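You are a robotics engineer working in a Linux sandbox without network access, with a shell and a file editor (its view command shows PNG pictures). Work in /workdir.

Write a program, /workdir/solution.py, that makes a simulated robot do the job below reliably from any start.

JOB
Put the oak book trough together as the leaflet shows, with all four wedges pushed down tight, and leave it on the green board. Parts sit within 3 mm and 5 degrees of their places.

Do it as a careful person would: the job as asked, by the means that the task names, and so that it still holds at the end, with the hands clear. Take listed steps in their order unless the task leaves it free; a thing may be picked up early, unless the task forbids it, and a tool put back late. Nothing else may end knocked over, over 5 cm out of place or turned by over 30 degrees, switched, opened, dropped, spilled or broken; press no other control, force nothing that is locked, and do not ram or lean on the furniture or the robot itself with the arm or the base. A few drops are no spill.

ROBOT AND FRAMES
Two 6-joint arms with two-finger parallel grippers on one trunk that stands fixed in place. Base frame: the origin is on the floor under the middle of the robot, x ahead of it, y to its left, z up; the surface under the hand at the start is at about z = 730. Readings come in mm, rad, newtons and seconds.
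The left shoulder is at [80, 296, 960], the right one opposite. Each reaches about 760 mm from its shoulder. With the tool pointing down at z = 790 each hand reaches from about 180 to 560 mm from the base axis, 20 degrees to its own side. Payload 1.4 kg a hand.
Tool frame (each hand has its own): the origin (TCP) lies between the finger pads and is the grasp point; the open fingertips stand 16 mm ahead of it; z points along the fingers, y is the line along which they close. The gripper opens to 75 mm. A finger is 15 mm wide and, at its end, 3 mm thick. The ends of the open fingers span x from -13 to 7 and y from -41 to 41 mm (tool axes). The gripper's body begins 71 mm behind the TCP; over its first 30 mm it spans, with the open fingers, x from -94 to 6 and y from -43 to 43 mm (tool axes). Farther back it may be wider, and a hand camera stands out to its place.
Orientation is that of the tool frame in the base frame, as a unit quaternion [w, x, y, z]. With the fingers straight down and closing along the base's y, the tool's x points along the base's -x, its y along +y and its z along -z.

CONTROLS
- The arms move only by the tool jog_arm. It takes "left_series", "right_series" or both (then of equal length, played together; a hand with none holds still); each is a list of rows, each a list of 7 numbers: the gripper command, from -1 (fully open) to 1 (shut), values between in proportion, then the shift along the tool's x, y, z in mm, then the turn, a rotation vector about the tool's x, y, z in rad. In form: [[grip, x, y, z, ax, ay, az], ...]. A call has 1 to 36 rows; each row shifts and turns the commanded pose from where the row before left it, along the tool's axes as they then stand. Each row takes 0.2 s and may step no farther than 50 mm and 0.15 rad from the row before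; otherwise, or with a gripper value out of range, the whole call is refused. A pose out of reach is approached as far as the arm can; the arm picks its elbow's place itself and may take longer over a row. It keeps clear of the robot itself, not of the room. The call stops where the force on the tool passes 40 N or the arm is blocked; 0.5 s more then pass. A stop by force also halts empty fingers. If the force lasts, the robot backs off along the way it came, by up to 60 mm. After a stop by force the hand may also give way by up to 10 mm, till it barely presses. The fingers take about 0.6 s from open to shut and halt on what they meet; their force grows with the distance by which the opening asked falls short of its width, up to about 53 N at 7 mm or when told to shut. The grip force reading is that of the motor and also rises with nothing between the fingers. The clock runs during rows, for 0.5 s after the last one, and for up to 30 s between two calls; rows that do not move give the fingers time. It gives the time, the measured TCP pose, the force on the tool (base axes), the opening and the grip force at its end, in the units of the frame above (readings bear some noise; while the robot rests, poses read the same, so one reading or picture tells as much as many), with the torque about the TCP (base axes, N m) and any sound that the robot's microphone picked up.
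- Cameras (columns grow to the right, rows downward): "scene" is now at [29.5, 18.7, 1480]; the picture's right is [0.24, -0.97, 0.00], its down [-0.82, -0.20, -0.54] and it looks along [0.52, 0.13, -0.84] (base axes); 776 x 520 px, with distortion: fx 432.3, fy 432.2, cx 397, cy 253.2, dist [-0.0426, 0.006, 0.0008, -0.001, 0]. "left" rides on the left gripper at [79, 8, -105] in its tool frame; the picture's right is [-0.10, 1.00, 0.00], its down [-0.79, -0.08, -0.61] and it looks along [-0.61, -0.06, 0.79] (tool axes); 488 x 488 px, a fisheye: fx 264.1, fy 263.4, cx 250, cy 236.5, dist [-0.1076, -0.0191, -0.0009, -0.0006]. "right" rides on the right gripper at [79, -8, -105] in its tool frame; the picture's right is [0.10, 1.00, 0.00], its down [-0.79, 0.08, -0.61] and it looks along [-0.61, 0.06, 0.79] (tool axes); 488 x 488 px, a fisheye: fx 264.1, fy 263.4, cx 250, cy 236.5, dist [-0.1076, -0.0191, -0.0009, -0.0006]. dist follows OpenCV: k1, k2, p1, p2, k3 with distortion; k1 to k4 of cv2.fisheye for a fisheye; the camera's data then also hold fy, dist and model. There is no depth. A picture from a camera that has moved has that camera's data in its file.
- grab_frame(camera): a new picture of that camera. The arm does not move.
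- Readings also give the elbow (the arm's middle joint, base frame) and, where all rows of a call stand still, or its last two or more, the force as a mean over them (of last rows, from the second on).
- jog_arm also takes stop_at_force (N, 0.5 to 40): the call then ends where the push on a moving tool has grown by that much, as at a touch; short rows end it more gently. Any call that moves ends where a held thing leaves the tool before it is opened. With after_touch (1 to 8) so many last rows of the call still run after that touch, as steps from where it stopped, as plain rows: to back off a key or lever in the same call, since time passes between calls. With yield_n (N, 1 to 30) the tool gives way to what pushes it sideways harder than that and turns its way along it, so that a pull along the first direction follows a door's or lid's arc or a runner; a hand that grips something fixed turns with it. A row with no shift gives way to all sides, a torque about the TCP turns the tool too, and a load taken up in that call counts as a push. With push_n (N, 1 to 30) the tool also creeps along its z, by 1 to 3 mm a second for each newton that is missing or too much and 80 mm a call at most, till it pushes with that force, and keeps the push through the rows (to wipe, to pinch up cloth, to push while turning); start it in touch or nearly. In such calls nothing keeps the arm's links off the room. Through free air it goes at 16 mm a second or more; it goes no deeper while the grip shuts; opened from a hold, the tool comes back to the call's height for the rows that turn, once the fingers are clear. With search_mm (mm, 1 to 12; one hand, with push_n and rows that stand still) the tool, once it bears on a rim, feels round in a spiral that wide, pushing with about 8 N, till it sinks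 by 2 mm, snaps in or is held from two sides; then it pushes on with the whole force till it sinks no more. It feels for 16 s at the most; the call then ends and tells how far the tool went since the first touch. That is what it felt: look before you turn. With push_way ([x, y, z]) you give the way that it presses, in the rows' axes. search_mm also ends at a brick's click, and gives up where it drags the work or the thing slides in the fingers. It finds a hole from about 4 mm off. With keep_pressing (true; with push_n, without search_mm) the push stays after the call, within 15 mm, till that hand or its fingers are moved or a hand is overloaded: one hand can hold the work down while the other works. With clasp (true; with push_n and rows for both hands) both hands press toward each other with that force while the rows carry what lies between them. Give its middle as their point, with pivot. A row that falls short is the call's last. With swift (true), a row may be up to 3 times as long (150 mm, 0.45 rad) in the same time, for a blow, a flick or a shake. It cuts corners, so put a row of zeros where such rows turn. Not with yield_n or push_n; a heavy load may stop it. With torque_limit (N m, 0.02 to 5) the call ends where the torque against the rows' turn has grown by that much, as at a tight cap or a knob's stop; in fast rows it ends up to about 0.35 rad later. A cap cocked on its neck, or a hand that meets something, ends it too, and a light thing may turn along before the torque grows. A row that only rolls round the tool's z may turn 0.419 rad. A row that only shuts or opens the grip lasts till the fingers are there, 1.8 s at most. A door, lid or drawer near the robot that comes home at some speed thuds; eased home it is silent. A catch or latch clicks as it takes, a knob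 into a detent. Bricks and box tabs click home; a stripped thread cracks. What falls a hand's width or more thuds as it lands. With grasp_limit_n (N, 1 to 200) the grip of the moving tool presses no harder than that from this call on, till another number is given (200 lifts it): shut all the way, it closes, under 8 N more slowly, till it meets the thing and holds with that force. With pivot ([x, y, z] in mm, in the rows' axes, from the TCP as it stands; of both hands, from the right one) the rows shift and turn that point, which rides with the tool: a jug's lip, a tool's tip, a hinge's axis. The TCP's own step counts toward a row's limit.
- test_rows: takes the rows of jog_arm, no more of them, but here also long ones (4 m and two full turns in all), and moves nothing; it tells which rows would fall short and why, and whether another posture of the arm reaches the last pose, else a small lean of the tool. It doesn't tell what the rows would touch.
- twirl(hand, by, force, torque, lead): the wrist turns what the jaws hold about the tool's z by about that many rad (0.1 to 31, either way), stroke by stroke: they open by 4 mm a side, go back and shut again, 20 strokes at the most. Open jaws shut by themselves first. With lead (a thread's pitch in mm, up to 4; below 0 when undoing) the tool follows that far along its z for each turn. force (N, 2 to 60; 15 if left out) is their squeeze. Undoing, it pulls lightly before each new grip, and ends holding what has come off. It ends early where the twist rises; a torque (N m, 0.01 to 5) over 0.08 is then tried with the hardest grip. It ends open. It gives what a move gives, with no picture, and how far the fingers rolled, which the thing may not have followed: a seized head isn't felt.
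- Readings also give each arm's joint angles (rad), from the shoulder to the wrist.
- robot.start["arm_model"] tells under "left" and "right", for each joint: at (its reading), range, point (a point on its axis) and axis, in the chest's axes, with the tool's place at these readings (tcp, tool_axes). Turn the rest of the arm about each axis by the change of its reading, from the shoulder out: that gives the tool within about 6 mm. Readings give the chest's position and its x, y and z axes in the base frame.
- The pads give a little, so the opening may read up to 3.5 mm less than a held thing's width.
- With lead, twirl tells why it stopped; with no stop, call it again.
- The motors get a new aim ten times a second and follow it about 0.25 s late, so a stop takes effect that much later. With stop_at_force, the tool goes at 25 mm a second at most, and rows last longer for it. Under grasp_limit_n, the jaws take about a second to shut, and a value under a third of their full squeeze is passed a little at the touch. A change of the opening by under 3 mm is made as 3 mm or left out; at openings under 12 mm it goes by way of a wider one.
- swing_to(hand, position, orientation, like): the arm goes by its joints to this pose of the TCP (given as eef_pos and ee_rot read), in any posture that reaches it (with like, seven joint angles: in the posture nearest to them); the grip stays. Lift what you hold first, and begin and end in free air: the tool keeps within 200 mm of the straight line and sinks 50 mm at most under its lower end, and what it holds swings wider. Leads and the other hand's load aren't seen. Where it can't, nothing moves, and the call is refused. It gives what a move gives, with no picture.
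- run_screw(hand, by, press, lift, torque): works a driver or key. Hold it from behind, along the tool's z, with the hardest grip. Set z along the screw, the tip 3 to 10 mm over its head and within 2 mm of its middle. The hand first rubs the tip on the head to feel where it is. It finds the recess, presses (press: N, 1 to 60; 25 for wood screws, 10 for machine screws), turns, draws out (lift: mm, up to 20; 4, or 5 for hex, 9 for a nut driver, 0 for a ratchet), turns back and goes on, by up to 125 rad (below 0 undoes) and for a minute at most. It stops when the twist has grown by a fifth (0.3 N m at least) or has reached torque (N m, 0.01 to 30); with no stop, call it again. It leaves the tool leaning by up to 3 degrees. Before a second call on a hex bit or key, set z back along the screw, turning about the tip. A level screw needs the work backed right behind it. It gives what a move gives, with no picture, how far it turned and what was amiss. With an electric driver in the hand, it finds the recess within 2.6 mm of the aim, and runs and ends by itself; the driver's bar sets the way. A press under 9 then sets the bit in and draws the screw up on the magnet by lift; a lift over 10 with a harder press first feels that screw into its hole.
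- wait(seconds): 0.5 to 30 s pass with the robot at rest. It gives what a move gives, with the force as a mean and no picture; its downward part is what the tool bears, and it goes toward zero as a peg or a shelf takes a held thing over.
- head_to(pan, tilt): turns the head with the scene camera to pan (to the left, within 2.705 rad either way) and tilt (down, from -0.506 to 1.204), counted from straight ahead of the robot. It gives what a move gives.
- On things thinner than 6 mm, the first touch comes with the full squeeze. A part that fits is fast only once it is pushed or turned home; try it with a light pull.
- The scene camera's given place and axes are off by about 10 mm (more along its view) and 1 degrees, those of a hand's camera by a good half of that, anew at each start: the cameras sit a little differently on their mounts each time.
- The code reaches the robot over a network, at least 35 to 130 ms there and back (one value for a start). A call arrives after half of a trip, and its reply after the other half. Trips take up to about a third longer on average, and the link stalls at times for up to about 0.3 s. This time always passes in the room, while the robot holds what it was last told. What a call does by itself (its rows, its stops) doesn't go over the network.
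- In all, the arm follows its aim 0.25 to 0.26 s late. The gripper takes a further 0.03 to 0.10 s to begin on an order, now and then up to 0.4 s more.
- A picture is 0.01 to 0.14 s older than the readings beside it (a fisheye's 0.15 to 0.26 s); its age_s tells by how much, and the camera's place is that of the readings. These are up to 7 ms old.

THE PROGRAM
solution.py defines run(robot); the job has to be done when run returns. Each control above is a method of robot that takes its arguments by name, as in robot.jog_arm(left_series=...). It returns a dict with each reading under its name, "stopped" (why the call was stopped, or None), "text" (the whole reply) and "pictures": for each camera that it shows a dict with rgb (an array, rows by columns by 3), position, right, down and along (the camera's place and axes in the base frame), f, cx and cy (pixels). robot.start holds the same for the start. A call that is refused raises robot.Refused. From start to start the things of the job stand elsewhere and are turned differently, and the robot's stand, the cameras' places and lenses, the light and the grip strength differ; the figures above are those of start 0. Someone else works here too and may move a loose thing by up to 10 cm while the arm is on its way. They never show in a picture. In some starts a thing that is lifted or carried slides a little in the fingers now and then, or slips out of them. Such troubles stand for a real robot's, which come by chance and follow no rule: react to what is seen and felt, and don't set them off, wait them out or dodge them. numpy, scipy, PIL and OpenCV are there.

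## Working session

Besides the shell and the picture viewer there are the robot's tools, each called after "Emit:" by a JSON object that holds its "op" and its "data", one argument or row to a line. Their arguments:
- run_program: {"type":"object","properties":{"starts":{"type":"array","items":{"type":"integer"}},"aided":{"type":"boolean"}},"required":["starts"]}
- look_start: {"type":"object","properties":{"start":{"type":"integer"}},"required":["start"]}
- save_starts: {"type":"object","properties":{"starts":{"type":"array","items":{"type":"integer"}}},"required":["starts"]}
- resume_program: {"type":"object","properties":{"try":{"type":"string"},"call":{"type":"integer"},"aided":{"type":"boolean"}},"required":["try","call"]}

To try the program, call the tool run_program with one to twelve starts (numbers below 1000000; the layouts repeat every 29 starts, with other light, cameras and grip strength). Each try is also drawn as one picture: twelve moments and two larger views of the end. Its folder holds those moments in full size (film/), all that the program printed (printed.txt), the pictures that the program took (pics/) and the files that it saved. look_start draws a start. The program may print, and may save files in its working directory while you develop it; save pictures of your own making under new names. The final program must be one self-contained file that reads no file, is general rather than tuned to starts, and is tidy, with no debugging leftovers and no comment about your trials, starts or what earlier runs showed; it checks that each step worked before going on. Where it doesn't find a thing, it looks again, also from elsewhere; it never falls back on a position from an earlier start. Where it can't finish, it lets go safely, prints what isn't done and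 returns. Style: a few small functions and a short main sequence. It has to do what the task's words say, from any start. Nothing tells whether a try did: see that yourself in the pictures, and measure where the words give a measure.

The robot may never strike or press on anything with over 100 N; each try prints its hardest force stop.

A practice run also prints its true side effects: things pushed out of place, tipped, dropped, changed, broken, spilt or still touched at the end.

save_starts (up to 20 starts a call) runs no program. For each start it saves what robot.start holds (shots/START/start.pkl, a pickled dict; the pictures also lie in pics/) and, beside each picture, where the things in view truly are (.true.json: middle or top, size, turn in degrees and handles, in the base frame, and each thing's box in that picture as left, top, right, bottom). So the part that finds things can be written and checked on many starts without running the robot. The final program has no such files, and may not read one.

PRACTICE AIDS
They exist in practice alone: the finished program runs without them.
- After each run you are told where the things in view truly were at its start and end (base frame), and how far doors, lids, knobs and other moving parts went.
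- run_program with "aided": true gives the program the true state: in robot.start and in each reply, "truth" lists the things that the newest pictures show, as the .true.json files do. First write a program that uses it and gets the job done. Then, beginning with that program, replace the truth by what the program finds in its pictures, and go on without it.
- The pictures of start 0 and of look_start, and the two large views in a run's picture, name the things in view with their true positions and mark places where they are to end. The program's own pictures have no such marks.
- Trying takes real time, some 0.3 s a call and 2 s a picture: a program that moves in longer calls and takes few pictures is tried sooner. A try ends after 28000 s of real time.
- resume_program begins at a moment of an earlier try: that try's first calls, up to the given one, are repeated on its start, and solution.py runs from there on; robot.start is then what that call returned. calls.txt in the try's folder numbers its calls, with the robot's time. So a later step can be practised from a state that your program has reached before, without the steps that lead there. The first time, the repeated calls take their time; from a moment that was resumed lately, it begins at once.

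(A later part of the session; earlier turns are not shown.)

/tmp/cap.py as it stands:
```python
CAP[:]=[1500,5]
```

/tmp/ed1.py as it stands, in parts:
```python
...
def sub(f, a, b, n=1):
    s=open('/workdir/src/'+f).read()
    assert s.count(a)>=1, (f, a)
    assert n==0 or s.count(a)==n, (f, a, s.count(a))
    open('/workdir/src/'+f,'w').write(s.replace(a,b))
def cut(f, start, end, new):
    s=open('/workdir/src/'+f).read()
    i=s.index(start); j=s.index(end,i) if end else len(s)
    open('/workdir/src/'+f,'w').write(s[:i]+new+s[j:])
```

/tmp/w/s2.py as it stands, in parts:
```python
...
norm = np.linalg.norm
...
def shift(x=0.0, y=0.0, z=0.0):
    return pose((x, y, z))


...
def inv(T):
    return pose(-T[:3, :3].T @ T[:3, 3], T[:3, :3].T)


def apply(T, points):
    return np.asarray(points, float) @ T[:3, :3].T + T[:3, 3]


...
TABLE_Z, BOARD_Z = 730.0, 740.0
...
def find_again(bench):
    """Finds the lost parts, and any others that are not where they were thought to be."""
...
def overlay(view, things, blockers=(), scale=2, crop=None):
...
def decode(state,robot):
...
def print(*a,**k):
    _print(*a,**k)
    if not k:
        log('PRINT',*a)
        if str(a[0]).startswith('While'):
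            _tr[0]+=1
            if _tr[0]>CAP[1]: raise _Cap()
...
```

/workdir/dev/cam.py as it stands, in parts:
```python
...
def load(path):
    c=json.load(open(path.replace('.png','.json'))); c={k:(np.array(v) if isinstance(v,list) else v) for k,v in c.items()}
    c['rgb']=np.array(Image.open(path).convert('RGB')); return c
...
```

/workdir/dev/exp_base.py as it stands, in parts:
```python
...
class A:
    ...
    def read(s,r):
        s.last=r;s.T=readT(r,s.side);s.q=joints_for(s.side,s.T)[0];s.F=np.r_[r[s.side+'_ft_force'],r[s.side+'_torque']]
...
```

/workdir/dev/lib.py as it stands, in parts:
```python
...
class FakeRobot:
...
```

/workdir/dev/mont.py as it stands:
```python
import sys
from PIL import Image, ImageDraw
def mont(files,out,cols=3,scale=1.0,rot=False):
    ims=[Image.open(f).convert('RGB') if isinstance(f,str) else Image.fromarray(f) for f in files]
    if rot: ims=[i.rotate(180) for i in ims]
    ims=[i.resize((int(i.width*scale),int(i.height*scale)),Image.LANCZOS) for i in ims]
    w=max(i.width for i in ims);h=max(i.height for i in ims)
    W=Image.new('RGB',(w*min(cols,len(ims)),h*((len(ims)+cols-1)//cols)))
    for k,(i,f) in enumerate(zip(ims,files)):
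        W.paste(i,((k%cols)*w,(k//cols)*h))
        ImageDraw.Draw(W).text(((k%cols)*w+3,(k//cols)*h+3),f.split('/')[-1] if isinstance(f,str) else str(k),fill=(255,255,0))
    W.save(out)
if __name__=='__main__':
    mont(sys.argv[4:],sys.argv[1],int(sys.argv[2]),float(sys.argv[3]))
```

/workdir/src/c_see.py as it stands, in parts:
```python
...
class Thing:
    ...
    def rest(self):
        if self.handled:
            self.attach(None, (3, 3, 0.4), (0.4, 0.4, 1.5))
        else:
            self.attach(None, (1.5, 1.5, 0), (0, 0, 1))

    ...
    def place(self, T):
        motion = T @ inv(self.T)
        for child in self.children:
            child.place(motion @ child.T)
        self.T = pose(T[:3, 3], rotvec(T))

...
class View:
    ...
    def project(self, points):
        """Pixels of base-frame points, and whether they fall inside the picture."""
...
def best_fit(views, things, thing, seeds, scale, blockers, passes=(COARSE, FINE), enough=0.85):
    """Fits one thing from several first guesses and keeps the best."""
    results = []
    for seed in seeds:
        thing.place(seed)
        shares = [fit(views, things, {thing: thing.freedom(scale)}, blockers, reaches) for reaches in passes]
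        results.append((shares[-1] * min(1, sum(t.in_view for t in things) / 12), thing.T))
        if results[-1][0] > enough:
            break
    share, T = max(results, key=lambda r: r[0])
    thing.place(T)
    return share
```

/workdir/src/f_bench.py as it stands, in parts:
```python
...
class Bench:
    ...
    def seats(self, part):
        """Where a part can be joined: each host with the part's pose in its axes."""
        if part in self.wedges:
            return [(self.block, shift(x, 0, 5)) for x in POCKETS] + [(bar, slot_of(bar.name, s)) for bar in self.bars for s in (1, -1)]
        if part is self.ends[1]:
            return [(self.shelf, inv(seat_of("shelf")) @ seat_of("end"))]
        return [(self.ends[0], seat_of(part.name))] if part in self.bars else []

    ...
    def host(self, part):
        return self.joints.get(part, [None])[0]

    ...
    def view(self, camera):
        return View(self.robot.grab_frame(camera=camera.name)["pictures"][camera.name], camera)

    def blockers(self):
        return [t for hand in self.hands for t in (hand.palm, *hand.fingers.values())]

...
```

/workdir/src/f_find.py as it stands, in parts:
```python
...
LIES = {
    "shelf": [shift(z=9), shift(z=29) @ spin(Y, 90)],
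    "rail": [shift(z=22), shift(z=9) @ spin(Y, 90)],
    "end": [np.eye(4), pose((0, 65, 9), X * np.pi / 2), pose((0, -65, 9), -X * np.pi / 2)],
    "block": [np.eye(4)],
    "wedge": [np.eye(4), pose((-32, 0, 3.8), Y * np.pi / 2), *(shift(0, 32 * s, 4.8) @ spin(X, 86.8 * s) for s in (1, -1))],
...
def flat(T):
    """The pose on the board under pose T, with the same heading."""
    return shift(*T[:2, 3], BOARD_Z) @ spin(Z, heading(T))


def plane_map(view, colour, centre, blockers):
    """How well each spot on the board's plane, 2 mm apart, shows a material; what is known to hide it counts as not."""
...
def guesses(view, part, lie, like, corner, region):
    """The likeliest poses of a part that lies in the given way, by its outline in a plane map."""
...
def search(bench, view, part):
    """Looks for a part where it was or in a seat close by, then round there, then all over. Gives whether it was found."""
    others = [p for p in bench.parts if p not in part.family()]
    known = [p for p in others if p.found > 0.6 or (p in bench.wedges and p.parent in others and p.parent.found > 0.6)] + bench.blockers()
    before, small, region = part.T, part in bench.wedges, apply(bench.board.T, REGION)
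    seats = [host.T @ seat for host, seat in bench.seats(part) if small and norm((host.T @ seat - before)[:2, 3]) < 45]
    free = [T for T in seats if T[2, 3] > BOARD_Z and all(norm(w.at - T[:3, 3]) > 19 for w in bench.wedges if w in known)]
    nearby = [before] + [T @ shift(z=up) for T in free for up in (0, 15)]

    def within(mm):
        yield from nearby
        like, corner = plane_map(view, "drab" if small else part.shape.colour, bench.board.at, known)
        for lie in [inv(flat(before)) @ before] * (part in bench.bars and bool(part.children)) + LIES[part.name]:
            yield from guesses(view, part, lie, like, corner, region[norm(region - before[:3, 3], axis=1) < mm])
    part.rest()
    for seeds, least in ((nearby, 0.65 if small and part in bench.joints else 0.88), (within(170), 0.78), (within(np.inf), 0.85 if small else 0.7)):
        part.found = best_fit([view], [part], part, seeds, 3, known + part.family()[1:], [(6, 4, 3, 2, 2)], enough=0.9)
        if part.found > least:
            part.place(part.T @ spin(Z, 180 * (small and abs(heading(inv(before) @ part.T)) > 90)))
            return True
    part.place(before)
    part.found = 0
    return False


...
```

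View /tmp/a.png

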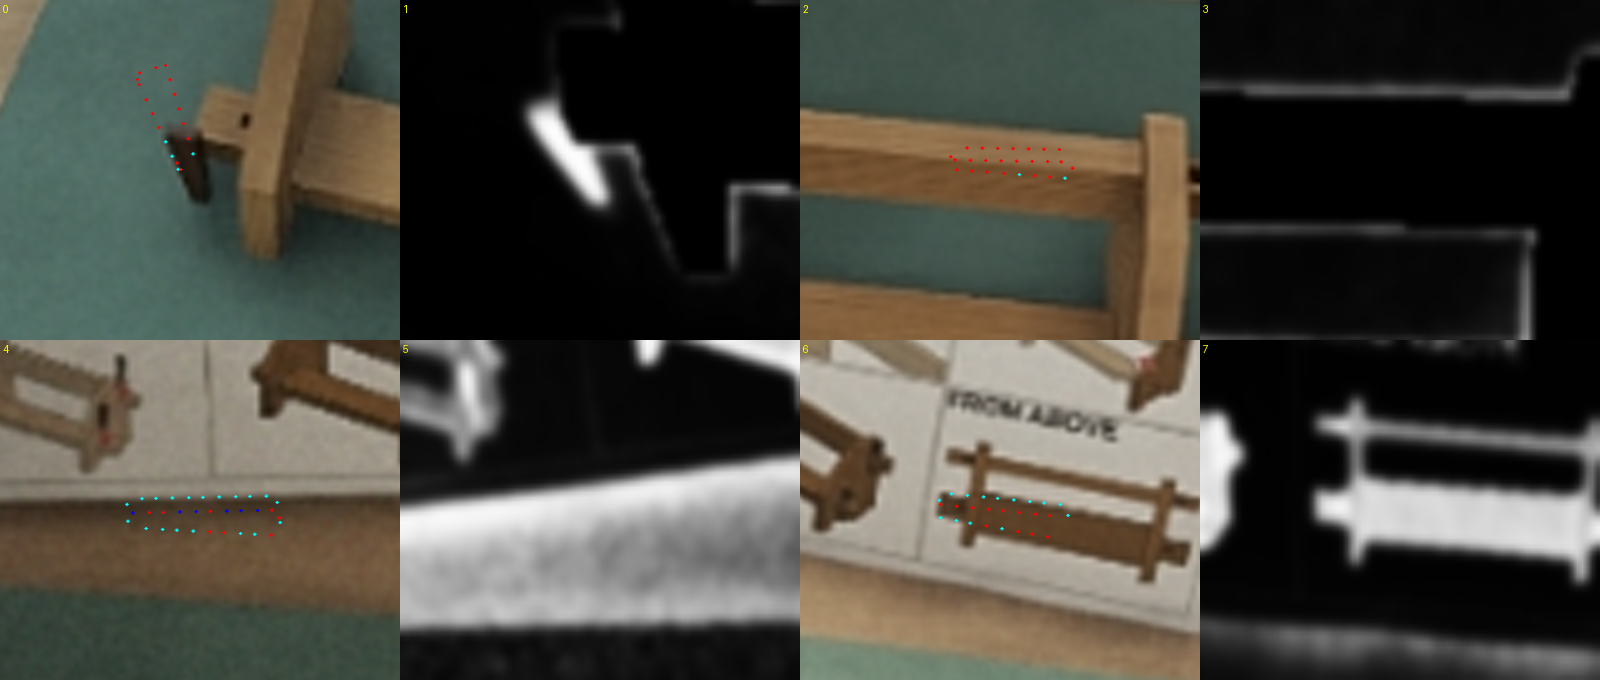

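```bash
cd /workdir; python3 - <<'E'
exec(open('/tmp/ed1.py').read())
sub('f_find.py','[:2, 3]) < 45]','[:2, 3]) < 80]')
sub('f_find.py','(within(170), 0.78)','(within(170), 0.76)')
E
timeout 100 python3 /tmp/g6.py | cut -c1-110 | head -22; python3 dev/build.py /tmp/cap.py; cat dev/dryall.sh; cat /tmp/t9.py; (timeout 450 bash dev/dryall.sh 2>&1 | tail -30)
```

```text
034_start85 44 True 0.88/17 [ 330. -204.  772.] up err 20 last [ 314. -215.  772.] from 75 0.4s
034_start85 48 True 0.83/24 [606. 152. 747.] flat err 451 last [ 314. -215.  772.] from 469 0.5s
034_start86 37 True 1.00/12 [ 369. -153.  772.] up err 12 last [ 358. -148.  772.] from 47 0.2s
034_start86 41 True 0.78/18 [688. -74. 747.] flat err 339 last [ 358. -148.  772.] from 339 0.2s
034_start88 40 True 1.00/12 [381.  -4. 772.] up err 15 last [369.   6. 772.] from 110 0.3s
034_start88 44 True 0.92/13 [382.  -4. 772.] up err 16 last [369.   6. 772.] from 206 0.4s
034_start89 41 True 0.95/20 [367. -64. 744.] flat err 15 last [371. -78. 747.] from 76 0.2s
034_start89 43 True 0.92/24 [367. -64. 747.] flat err 14 last [371. -78. 747.] from 16 0.2s
034_start90 36 the wedge was not found 0.00/20 [ 348. -184.  772.] up err 71 last [ 371. -251.  777.] from 71 
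034_start90 42 True 0.83/14 [ 367. -262.  778.] up err 11 last [ 494. -270.  777.] from 130 0.4s
034_start91 46 the wedge was not found 0.00/16 [ 389. -218.  772.] up err 103 last [ 370. -319.  774.] from 10
034_start92 40 the wedge was not found 0.00/14 [ 363. -219.  772.] up err 92 last [ 251. -404.  734.] from 220
034_start92 43 the wedge was not found 0.00/17 [ 350. -180.  772.] up err 125 last [ 251. -404.  734.] from 24
034_start93 38 True 1.00/15 [337. 303. 772.] up err 1 last [338. 303. 772.] from 19 0.3s
034_start93 42 True 0.83/18 [650.  20. 747.] flat err 315 last [338. 303. 772.] from 422 0.2s
034_start94 45 True 0.92/13 [424. 266. 772.] up err 7 last [421. 259. 772.] from 26 0.3s
034_start94 47 True 0.77/12 [422. 267. 772.] up err 8 last [421. 259. 772.] from 66 0.3s
034_start96 35 True 0.86/14 [ 352. -150.  772.] up err 5 last [ 352. -145.  772.] from 59 0.3s
37_start100 139 True 1.00/20 [ 361. -126.  747.] flat err 8 last [ 362. -134.  747.] from 492 0.4s
37_start103 83 True 1.00/17 [ 402. -160.  747.] flat err 5 last [ 397. -161.  747.] from 8 0.2s
037_start97 139 the wedge was not found 0.00/21 [491. -45. 747.] flat err 9 last [483. -41. 747.] from 9 0.3s
037_start97 140 the wedge was not found 0.00/21 [201. 159. 772.] up err 150 last [483. -41. 747.] from 345 0.3
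cd /workdir
python3 dev/dry.py 0 1 2 3 4 5 6 7 8 9 10 11 12 13 14 > /tmp/d1.txt 2>&1 &  python3 dev/dry.py 15 16 17 18 19 20 21 22 23 24 25 26 27 28 > /tmp/d2.txt 2>&1; wait; cat /tmp/d1.txt /tmp/d2.txt
import pickle,glob,time,runpy,cv2,numpy as np
src=open('/workdir/solution.py').read()+'''
def run(robot):
    b=Bench(robot); b.board.place(shift(440,-30,740))
    for p,P in zip(b.parts,(shift(35,0,9),shift(-105,0,22),shift(30,245),shift(30,-245),shift(0,-335))): p.place(b.board.T@P)
    b.look(b.left); b.look(b.left,b.right,b.head); b.view(b.head.camera); checkpoint(b,'x')
    b.joints[b.shelf]=b.seats(b.shelf)[0]; b.joints[b.wedges[0]]=b.shelf,slot_of('shelf',1); b.relink()
    def press_home():
        b.look(b.left)
    press_home(); gauge(b,b.wedges[0]); search(b,b.views[0],b.rail)
    b.joints[b.ends[1]]=b.seats(b.ends[1])[0]; b.joints[b.rail]=b.seats(b.rail)[0]; press_home()
    b.lost=[b.rail]
    try: find_again(b)
    except Trouble as e: print('While',e)
'''
open('/tmp/w/s2.py','w').write(src)
G=runpy.run_path('/tmp/w/s2.py'); globals().update({k:v for k,v in G.items() if k!='print'})
exec(open('/tmp/t8.py').read().split('\n',2)[2].split('r=Fake(4)')[0])
r=Fake(4); t=time.time(); runpy.run_path('/tmp/w/s2.py')['run'](r); print(time.time()-t)
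0 [432. 170.] t=796 pics=189 cpu=31 rail 28 push l reach 0.40 trunk -7
1 [445. -56.] t=811 pics=189 cpu=19 rail 28 
2 [438.  33.] t=822 pics=190 cpu=32 rail 28 
3 [432.  81.] t=791 pics=183 cpu=27 rail 28 
4 [444. -24.] t=808 pics=188 cpu=20 rail 28 
5 [437. -40.] t=811 pics=189 cpu=21 rail 28 
6 [397. 122.] t=799 pics=181 cpu=27 rail 28 
7 [435.   4.] t=813 pics=190 cpu=21 rail 28 
8 [532.  78.] t=862 pics=204 cpu=25 rail 28 
9 [424. 134.] t=798 pics=190 cpu=26 rail 28 push l reach 0.63 trunk -2
10 [437.  39.] t=821 pics=190 cpu=29 rail 28 
11 [530. 100.] t=874 pics=202 cpu=25 rail 28 
12 [442. -38.] t=810 pics=188 cpu=19 rail 28 
13 [433.  46.] t=789 pics=183 cpu=27 rail 28 
14 [436. 107.] t=796 pics=188 cpu=24 rail 28 
15 [382.  92.] t=789 pics=187 cpu=33 rail 28 
16 [483.   5.] t=810 pics=190 cpu=20 rail 28 
17 [527. 102.] t=864 pics=204 cpu=25 rail 28 
18 [475.  84.] t=789 pics=186 cpu=26 rail 28 
19 [440. 127.] t=803 pics=191 cpu=25 rail 28 
20 [393.   1.] t=778 pics=181 cpu=27 rail 28 choose draw_wedge 0.39
21 [481.  29.] t=819 pics=190 cpu=29 rail 28 
22 [492. -42.] t=813 pics=190 cpu=17 rail 28 
23 [526. 162.] t=833 pics=197 cpu=28 rail 40 choose bring_together 0.49; choose bring_together 0.42
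24 [431. 126.] t=798 pics=188 cpu=31 rail 28 push l reach 0.63 trunk 3; push l reach 0.54 trunk 1; push l reach 0.54 trunk 2
25 [481. -55.] t=813 pics=190 cpu=17 rail 28 
26 [526. 117.] t=868 pics=204 cpu=26 rail 28 
27 [392.  64.] t=789 pics=184 cpu=29 rail 28 push l reach 0.55 trunk 1
28 [435.   4.] t=813 pics=190 cpu=18 rail 28 
```

```bash
cd /workdir; python3 - <<'E'
exec(open('/tmp/ed1.py').read())
cut('f_find.py','    seats = [host.T @ seat for host, seat in bench.seats(part) if small','        part.found = best_fit','''    seats = [host.T @ seat @ shift(z=up) for host, seat in bench.seats(part) if small for up in (0, 15)]
    free = [T for T in seats if T[2, 3] > BOARD_Z and all(norm(w.at - T[:3, 3]) > 25 for w in bench.wedges if w in known)]

    def within(mm):
        yield from [before] + [T for T in free if norm((T - before)[:2, 3]) < mm]
        if mm > 45:
            like, corner = plane_map(view, "drab" if small else part.shape.colour, bench.board.at, known)
            for lie in [inv(flat(before)) @ before] * (part in bench.bars and bool(part.children)) + LIES[part.name]:
                yield from guesses(view, part, lie, like, corner, region[norm(region - before[:3, 3], axis=1) < mm])
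    part.rest()
    for mm, least in ((45, 0.65 if small and part in bench.joints else 0.88), (170, 0.76), (np.inf, 0.85 if small else 0.7)):
''')
sub('f_find.py','best_fit([view], [part], part, seeds, 3,','best_fit([view], [part], part, within(mm), 3,')
E
sed -n '/^def search/,/^def rejoin/p' src/f_find.py; timeout 100 python3 /tmp/g6.py | cut -c1-110 | head -22; python3 dev/build.py /tmp/cap.py; cd /tmp/w && python3 /tmp/t9.py
```

```text
def search(bench, view, part):
    """Looks for a part where it was or in a seat close by, then round there, then all over. Gives whether it was found."""
    others = [p for p in bench.parts if p not in part.family()]
    known = [p for p in others if p.found > 0.6 or (p in bench.wedges and p.parent in others and p.parent.found > 0.6)] + bench.blockers()
    before, small, region = part.T, part in bench.wedges, apply(bench.board.T, REGION)
    seats = [host.T @ seat @ shift(z=up) for host, seat in bench.seats(part) if small for up in (0, 15)]
    free = [T for T in seats if T[2, 3] > BOARD_Z and all(norm(w.at - T[:3, 3]) > 25 for w in bench.wedges if w in known)]

    def within(mm):
        yield from [before] + [T for T in free if norm((T - before)[:2, 3]) < mm]
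        if mm > 45:
            like, corner = plane_map(view, "drab" if small else part.shape.colour, bench.board.at, known)
            for lie in [inv(flat(before)) @ before] * (part in bench.bars and bool(part.children)) + LIES[part.name]:
                yield from guesses(view, part, lie, like, corner, region[norm(region - before[:3, 3], axis=1) < mm])
    part.rest()
    for mm, least in ((45, 0.65 if small and part in bench.joints else 0.88), (170, 0.76), (np.inf, 0.85 if small else 0.7)):
        part.found = best_fit([view], [part], part, within(mm), 3, known + part.family()[1:], [(6, 4, 3, 2, 2)], enough=0.9)
        if part.found > least:
            part.place(part.T @ spin(Z, 180 * (small and abs(heading(inv(before) @ part.T)) > 90)))
            return True
    part.place(before)
    part.found = 0
    return False


def rejoin(bench):
034_start85 44 True 0.88/17 [ 330. -204.  772.] up err 20 last [ 314. -215.  772.] from 75 0.3s
034_start85 48 True 0.83/24 [606. 152. 747.] flat err 451 last [ 314. -215.  772.] from 469 0.4s
034_start86 37 True 1.00/12 [ 369. -153.  772.] up err 12 last [ 358. -148.  772.] from 47 0.2s
034_start86 41 True 0.78/18 [688. -74. 747.] flat err 339 last [ 358. -148.  772.] from 339 0.2s
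034_start88 40 True 1.00/12 [381.  -4. 772.] up err 15 last [369.   6. 772.] from 110 0.3s
034_start88 44 True 0.92/13 [382.  -4. 772.] up err 16 last [369.   6. 772.] from 206 0.4s
034_start89 41 True 0.95/20 [367. -64. 744.] flat err 15 last [371. -78. 747.] from 76 0.2s
034_start89 43 True 0.92/24 [367. -64. 747.] flat err 14 last [371. -78. 747.] from 16 0.1s
034_start90 36 the wedge was not found 0.00/20 [ 348. -184.  772.] up err 71 last [ 371. -251.  777.] from 71 
034_start90 42 True 0.83/14 [ 367. -262.  778.] up err 11 last [ 494. -270.  777.] from 130 0.3s
034_start91 46 the wedge was not found 0.00/9 [ 389. -218.  772.] up err 103 last [ 370. -319.  774.] from 103
034_start92 40 the wedge was not found 0.00/11 [ 363. -219.  772.] up err 92 last [ 251. -404.  734.] from 220
034_start92 43 the wedge was not found 0.00/17 [ 350. -180.  772.] up err 125 last [ 251. -404.  734.] from 24
034_start93 38 True 1.00/15 [337. 303. 772.] up err 1 last [338. 303. 772.] from 19 0.3s
034_start93 42 True 0.83/18 [650.  20. 747.] flat err 315 last [338. 303. 772.] from 422 0.2s
034_start94 45 True 0.92/13 [424. 266. 772.] up err 7 last [421. 259. 772.] from 26 0.3s
034_start94 47 True 0.77/12 [422. 267. 772.] up err 8 last [421. 259. 772.] from 66 0.3s
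034_start96 35 True 0.86/14 [ 352. -150.  772.] up err 5 last [ 352. -145.  772.] from 59 0.3s
37_start100 139 True 1.00/20 [ 361. -126.  747.] flat err 8 last [ 362. -134.  747.] from 492 0.4s
37_start103 83 True 1.00/17 [ 402. -160.  747.] flat err 5 last [ 397. -161.  747.] from 8 0.1s
037_start97 139 the wedge was not found 0.00/21 [491. -45. 747.] flat err 9 last [483. -41. 747.] from 9 0.4s
037_start97 140 the wedge was not found 0.00/21 [201. 159. 772.] up err 150 last [483. -41. 747.] from 345 0.4
5.740636825561523
```

```bash
cd /workdir; cat > /tmp/g9.py <<'E'
import os; os.environ['OMP_NUM_THREADS']='1'; os.environ['OPENBLAS_NUM_THREADS']='1'
exec(open('/workdir/dev/lib.py').read())
_bf=best_fit
def best_fit(views,things,thing,seeds,*a,**k):
    seeds=list(seeds)
    for s in seeds:
        r=_bf(views,things,thing,[s],*a,**k); print(apply(s,(0,0,32)).round(),apply(thing.T,(0,0,32)).round(),'%.2f %d'%(r,thing.in_view))
    print(); return _bf(views,things,thing,seeds,*a,**k)
state,pics=pickle.load(open('/workdir/runs/034_start90/s036.pkl','rb')); r=FakeRobot(pics); b,_=decode(state,r)
w=[w for w in b.wedges if w not in b.joints and all(h.load is not w for h in b.hands)][0]; v=b.view(b.head.camera)
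w.place(shift(z=BOARD_Z-apply(w.T,w.shape.corners)[:,2].min())@w.T); b.lost=[w]
viewpoints=lambda b: iter([v])
try: find_again(b)
except Trouble as e: print(e)
print([(p.name,p.found,p.in_view) for p in b.parts])
w.place(b.block.T@shift(-60,0,5))
px=(v.project(np.array([w.at],float))[0][0]*8).astype(int); mont([overlay(v,b.parts,b.blockers(),8)[px[1]-570:px[1]+170,px[0]-300:px[0]+300].copy()],'/tmp/a.png',1)
E
python3 /tmp/g9.py | head -24
```

```text
[ 348. -184.  772.] [ 348. -184.  772.] 0.00 15

[ 348. -184.  772.] [ 348. -184.  772.] 0.00 15
[ 363. -261.  778.] [ 362. -260.  778.] 0.75 9
[ 363. -262.  793.] [ 361. -259.  793.] 0.67 12
[319. -64. 776.] [318. -62. 776.] 0.25 9
[ 418. -305.  744.] [ 418. -307.  744.] 0.29 14
[ 438. -304.  744.] [ 438. -304.  744.] 0.00 10

[ 348. -184.  772.] [ 348. -184.  772.] 0.00 15
[ 363. -261.  778.] [ 362. -260.  778.] 0.75 9
[ 363. -262.  793.] [ 361. -259.  793.] 0.67 12
[382. 260. 777.] [383. 259. 777.] 0.17 4
[382. 260. 792.] [383. 259. 792.] 0.17 6
[318. 207. 776.] [319. 208. 776.] 0.42 10
[319. -64. 776.] [318. -62. 776.] 0.25 9
[584.  84. 772.] [584.  84. 772.] 0.21 14
[584. 208. 772.] [585. 207. 772.] 0.50 16
[584.  92. 772.] [583.  90. 772.] 0.24 17
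[ 498. -328.  734.] [ 499. -322.  734.] 0.47 15
[ 418. -305.  744.] [ 418. -307.  744.] 0.29 14
[ 438. -304.  744.] [ 438. -304.  744.] 0.00 10
[584. 148. 747.] [598. 148. 747.] 0.55 20
[584. 192. 747.] [597. 192. 747.] 0.61 18
```

View /tmp/a.png

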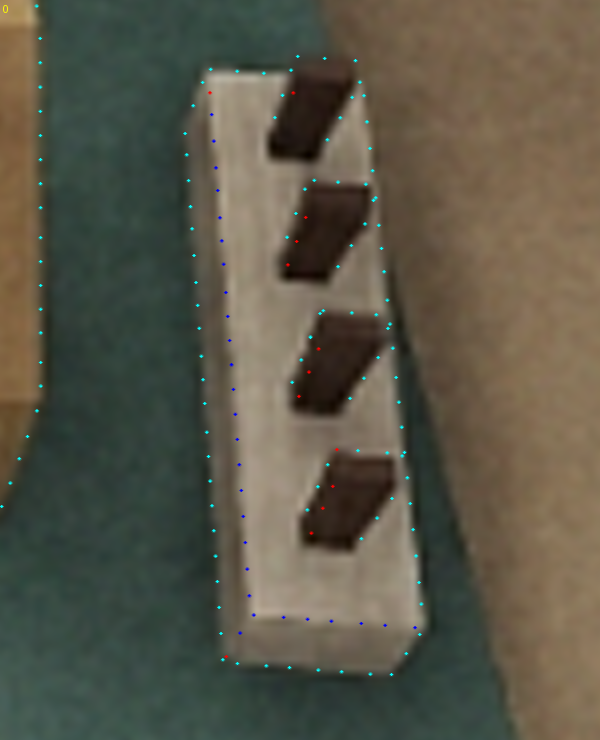

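```bash
cd /workdir; python3 - <<'E'
exec(open('/tmp/ed1.py').read())
sub('c_see.py','for t in things) / 12)','for t in things) / 10)')
E
timeout 100 python3 /tmp/g6.py | cut -c1-110 | grep -E "90|94|96"; python3 dev/build.py /tmp/cap.py; rm -rf /tmp/src_038; cp -r src /tmp/src_038
```

```text
034_start90 36 True 0.90/10 [ 363. -261.  778.] up err 12 last [ 371. -251.  777.] from 71 0.3s
034_start90 42 True 0.90/12 [ 367. -262.  778.] up err 11 last [ 494. -270.  777.] from 130 0.2s
034_start94 45 True 0.92/13 [424. 266. 772.] up err 7 last [421. 259. 772.] from 26 0.3s
034_start94 47 True 0.77/12 [422. 267. 772.] up err 8 last [421. 259. 772.] from 66 0.3s
034_start96 35 True 0.86/14 [ 352. -150.  772.] up err 5 last [ 352. -145.  772.] from 59 0.3s
```

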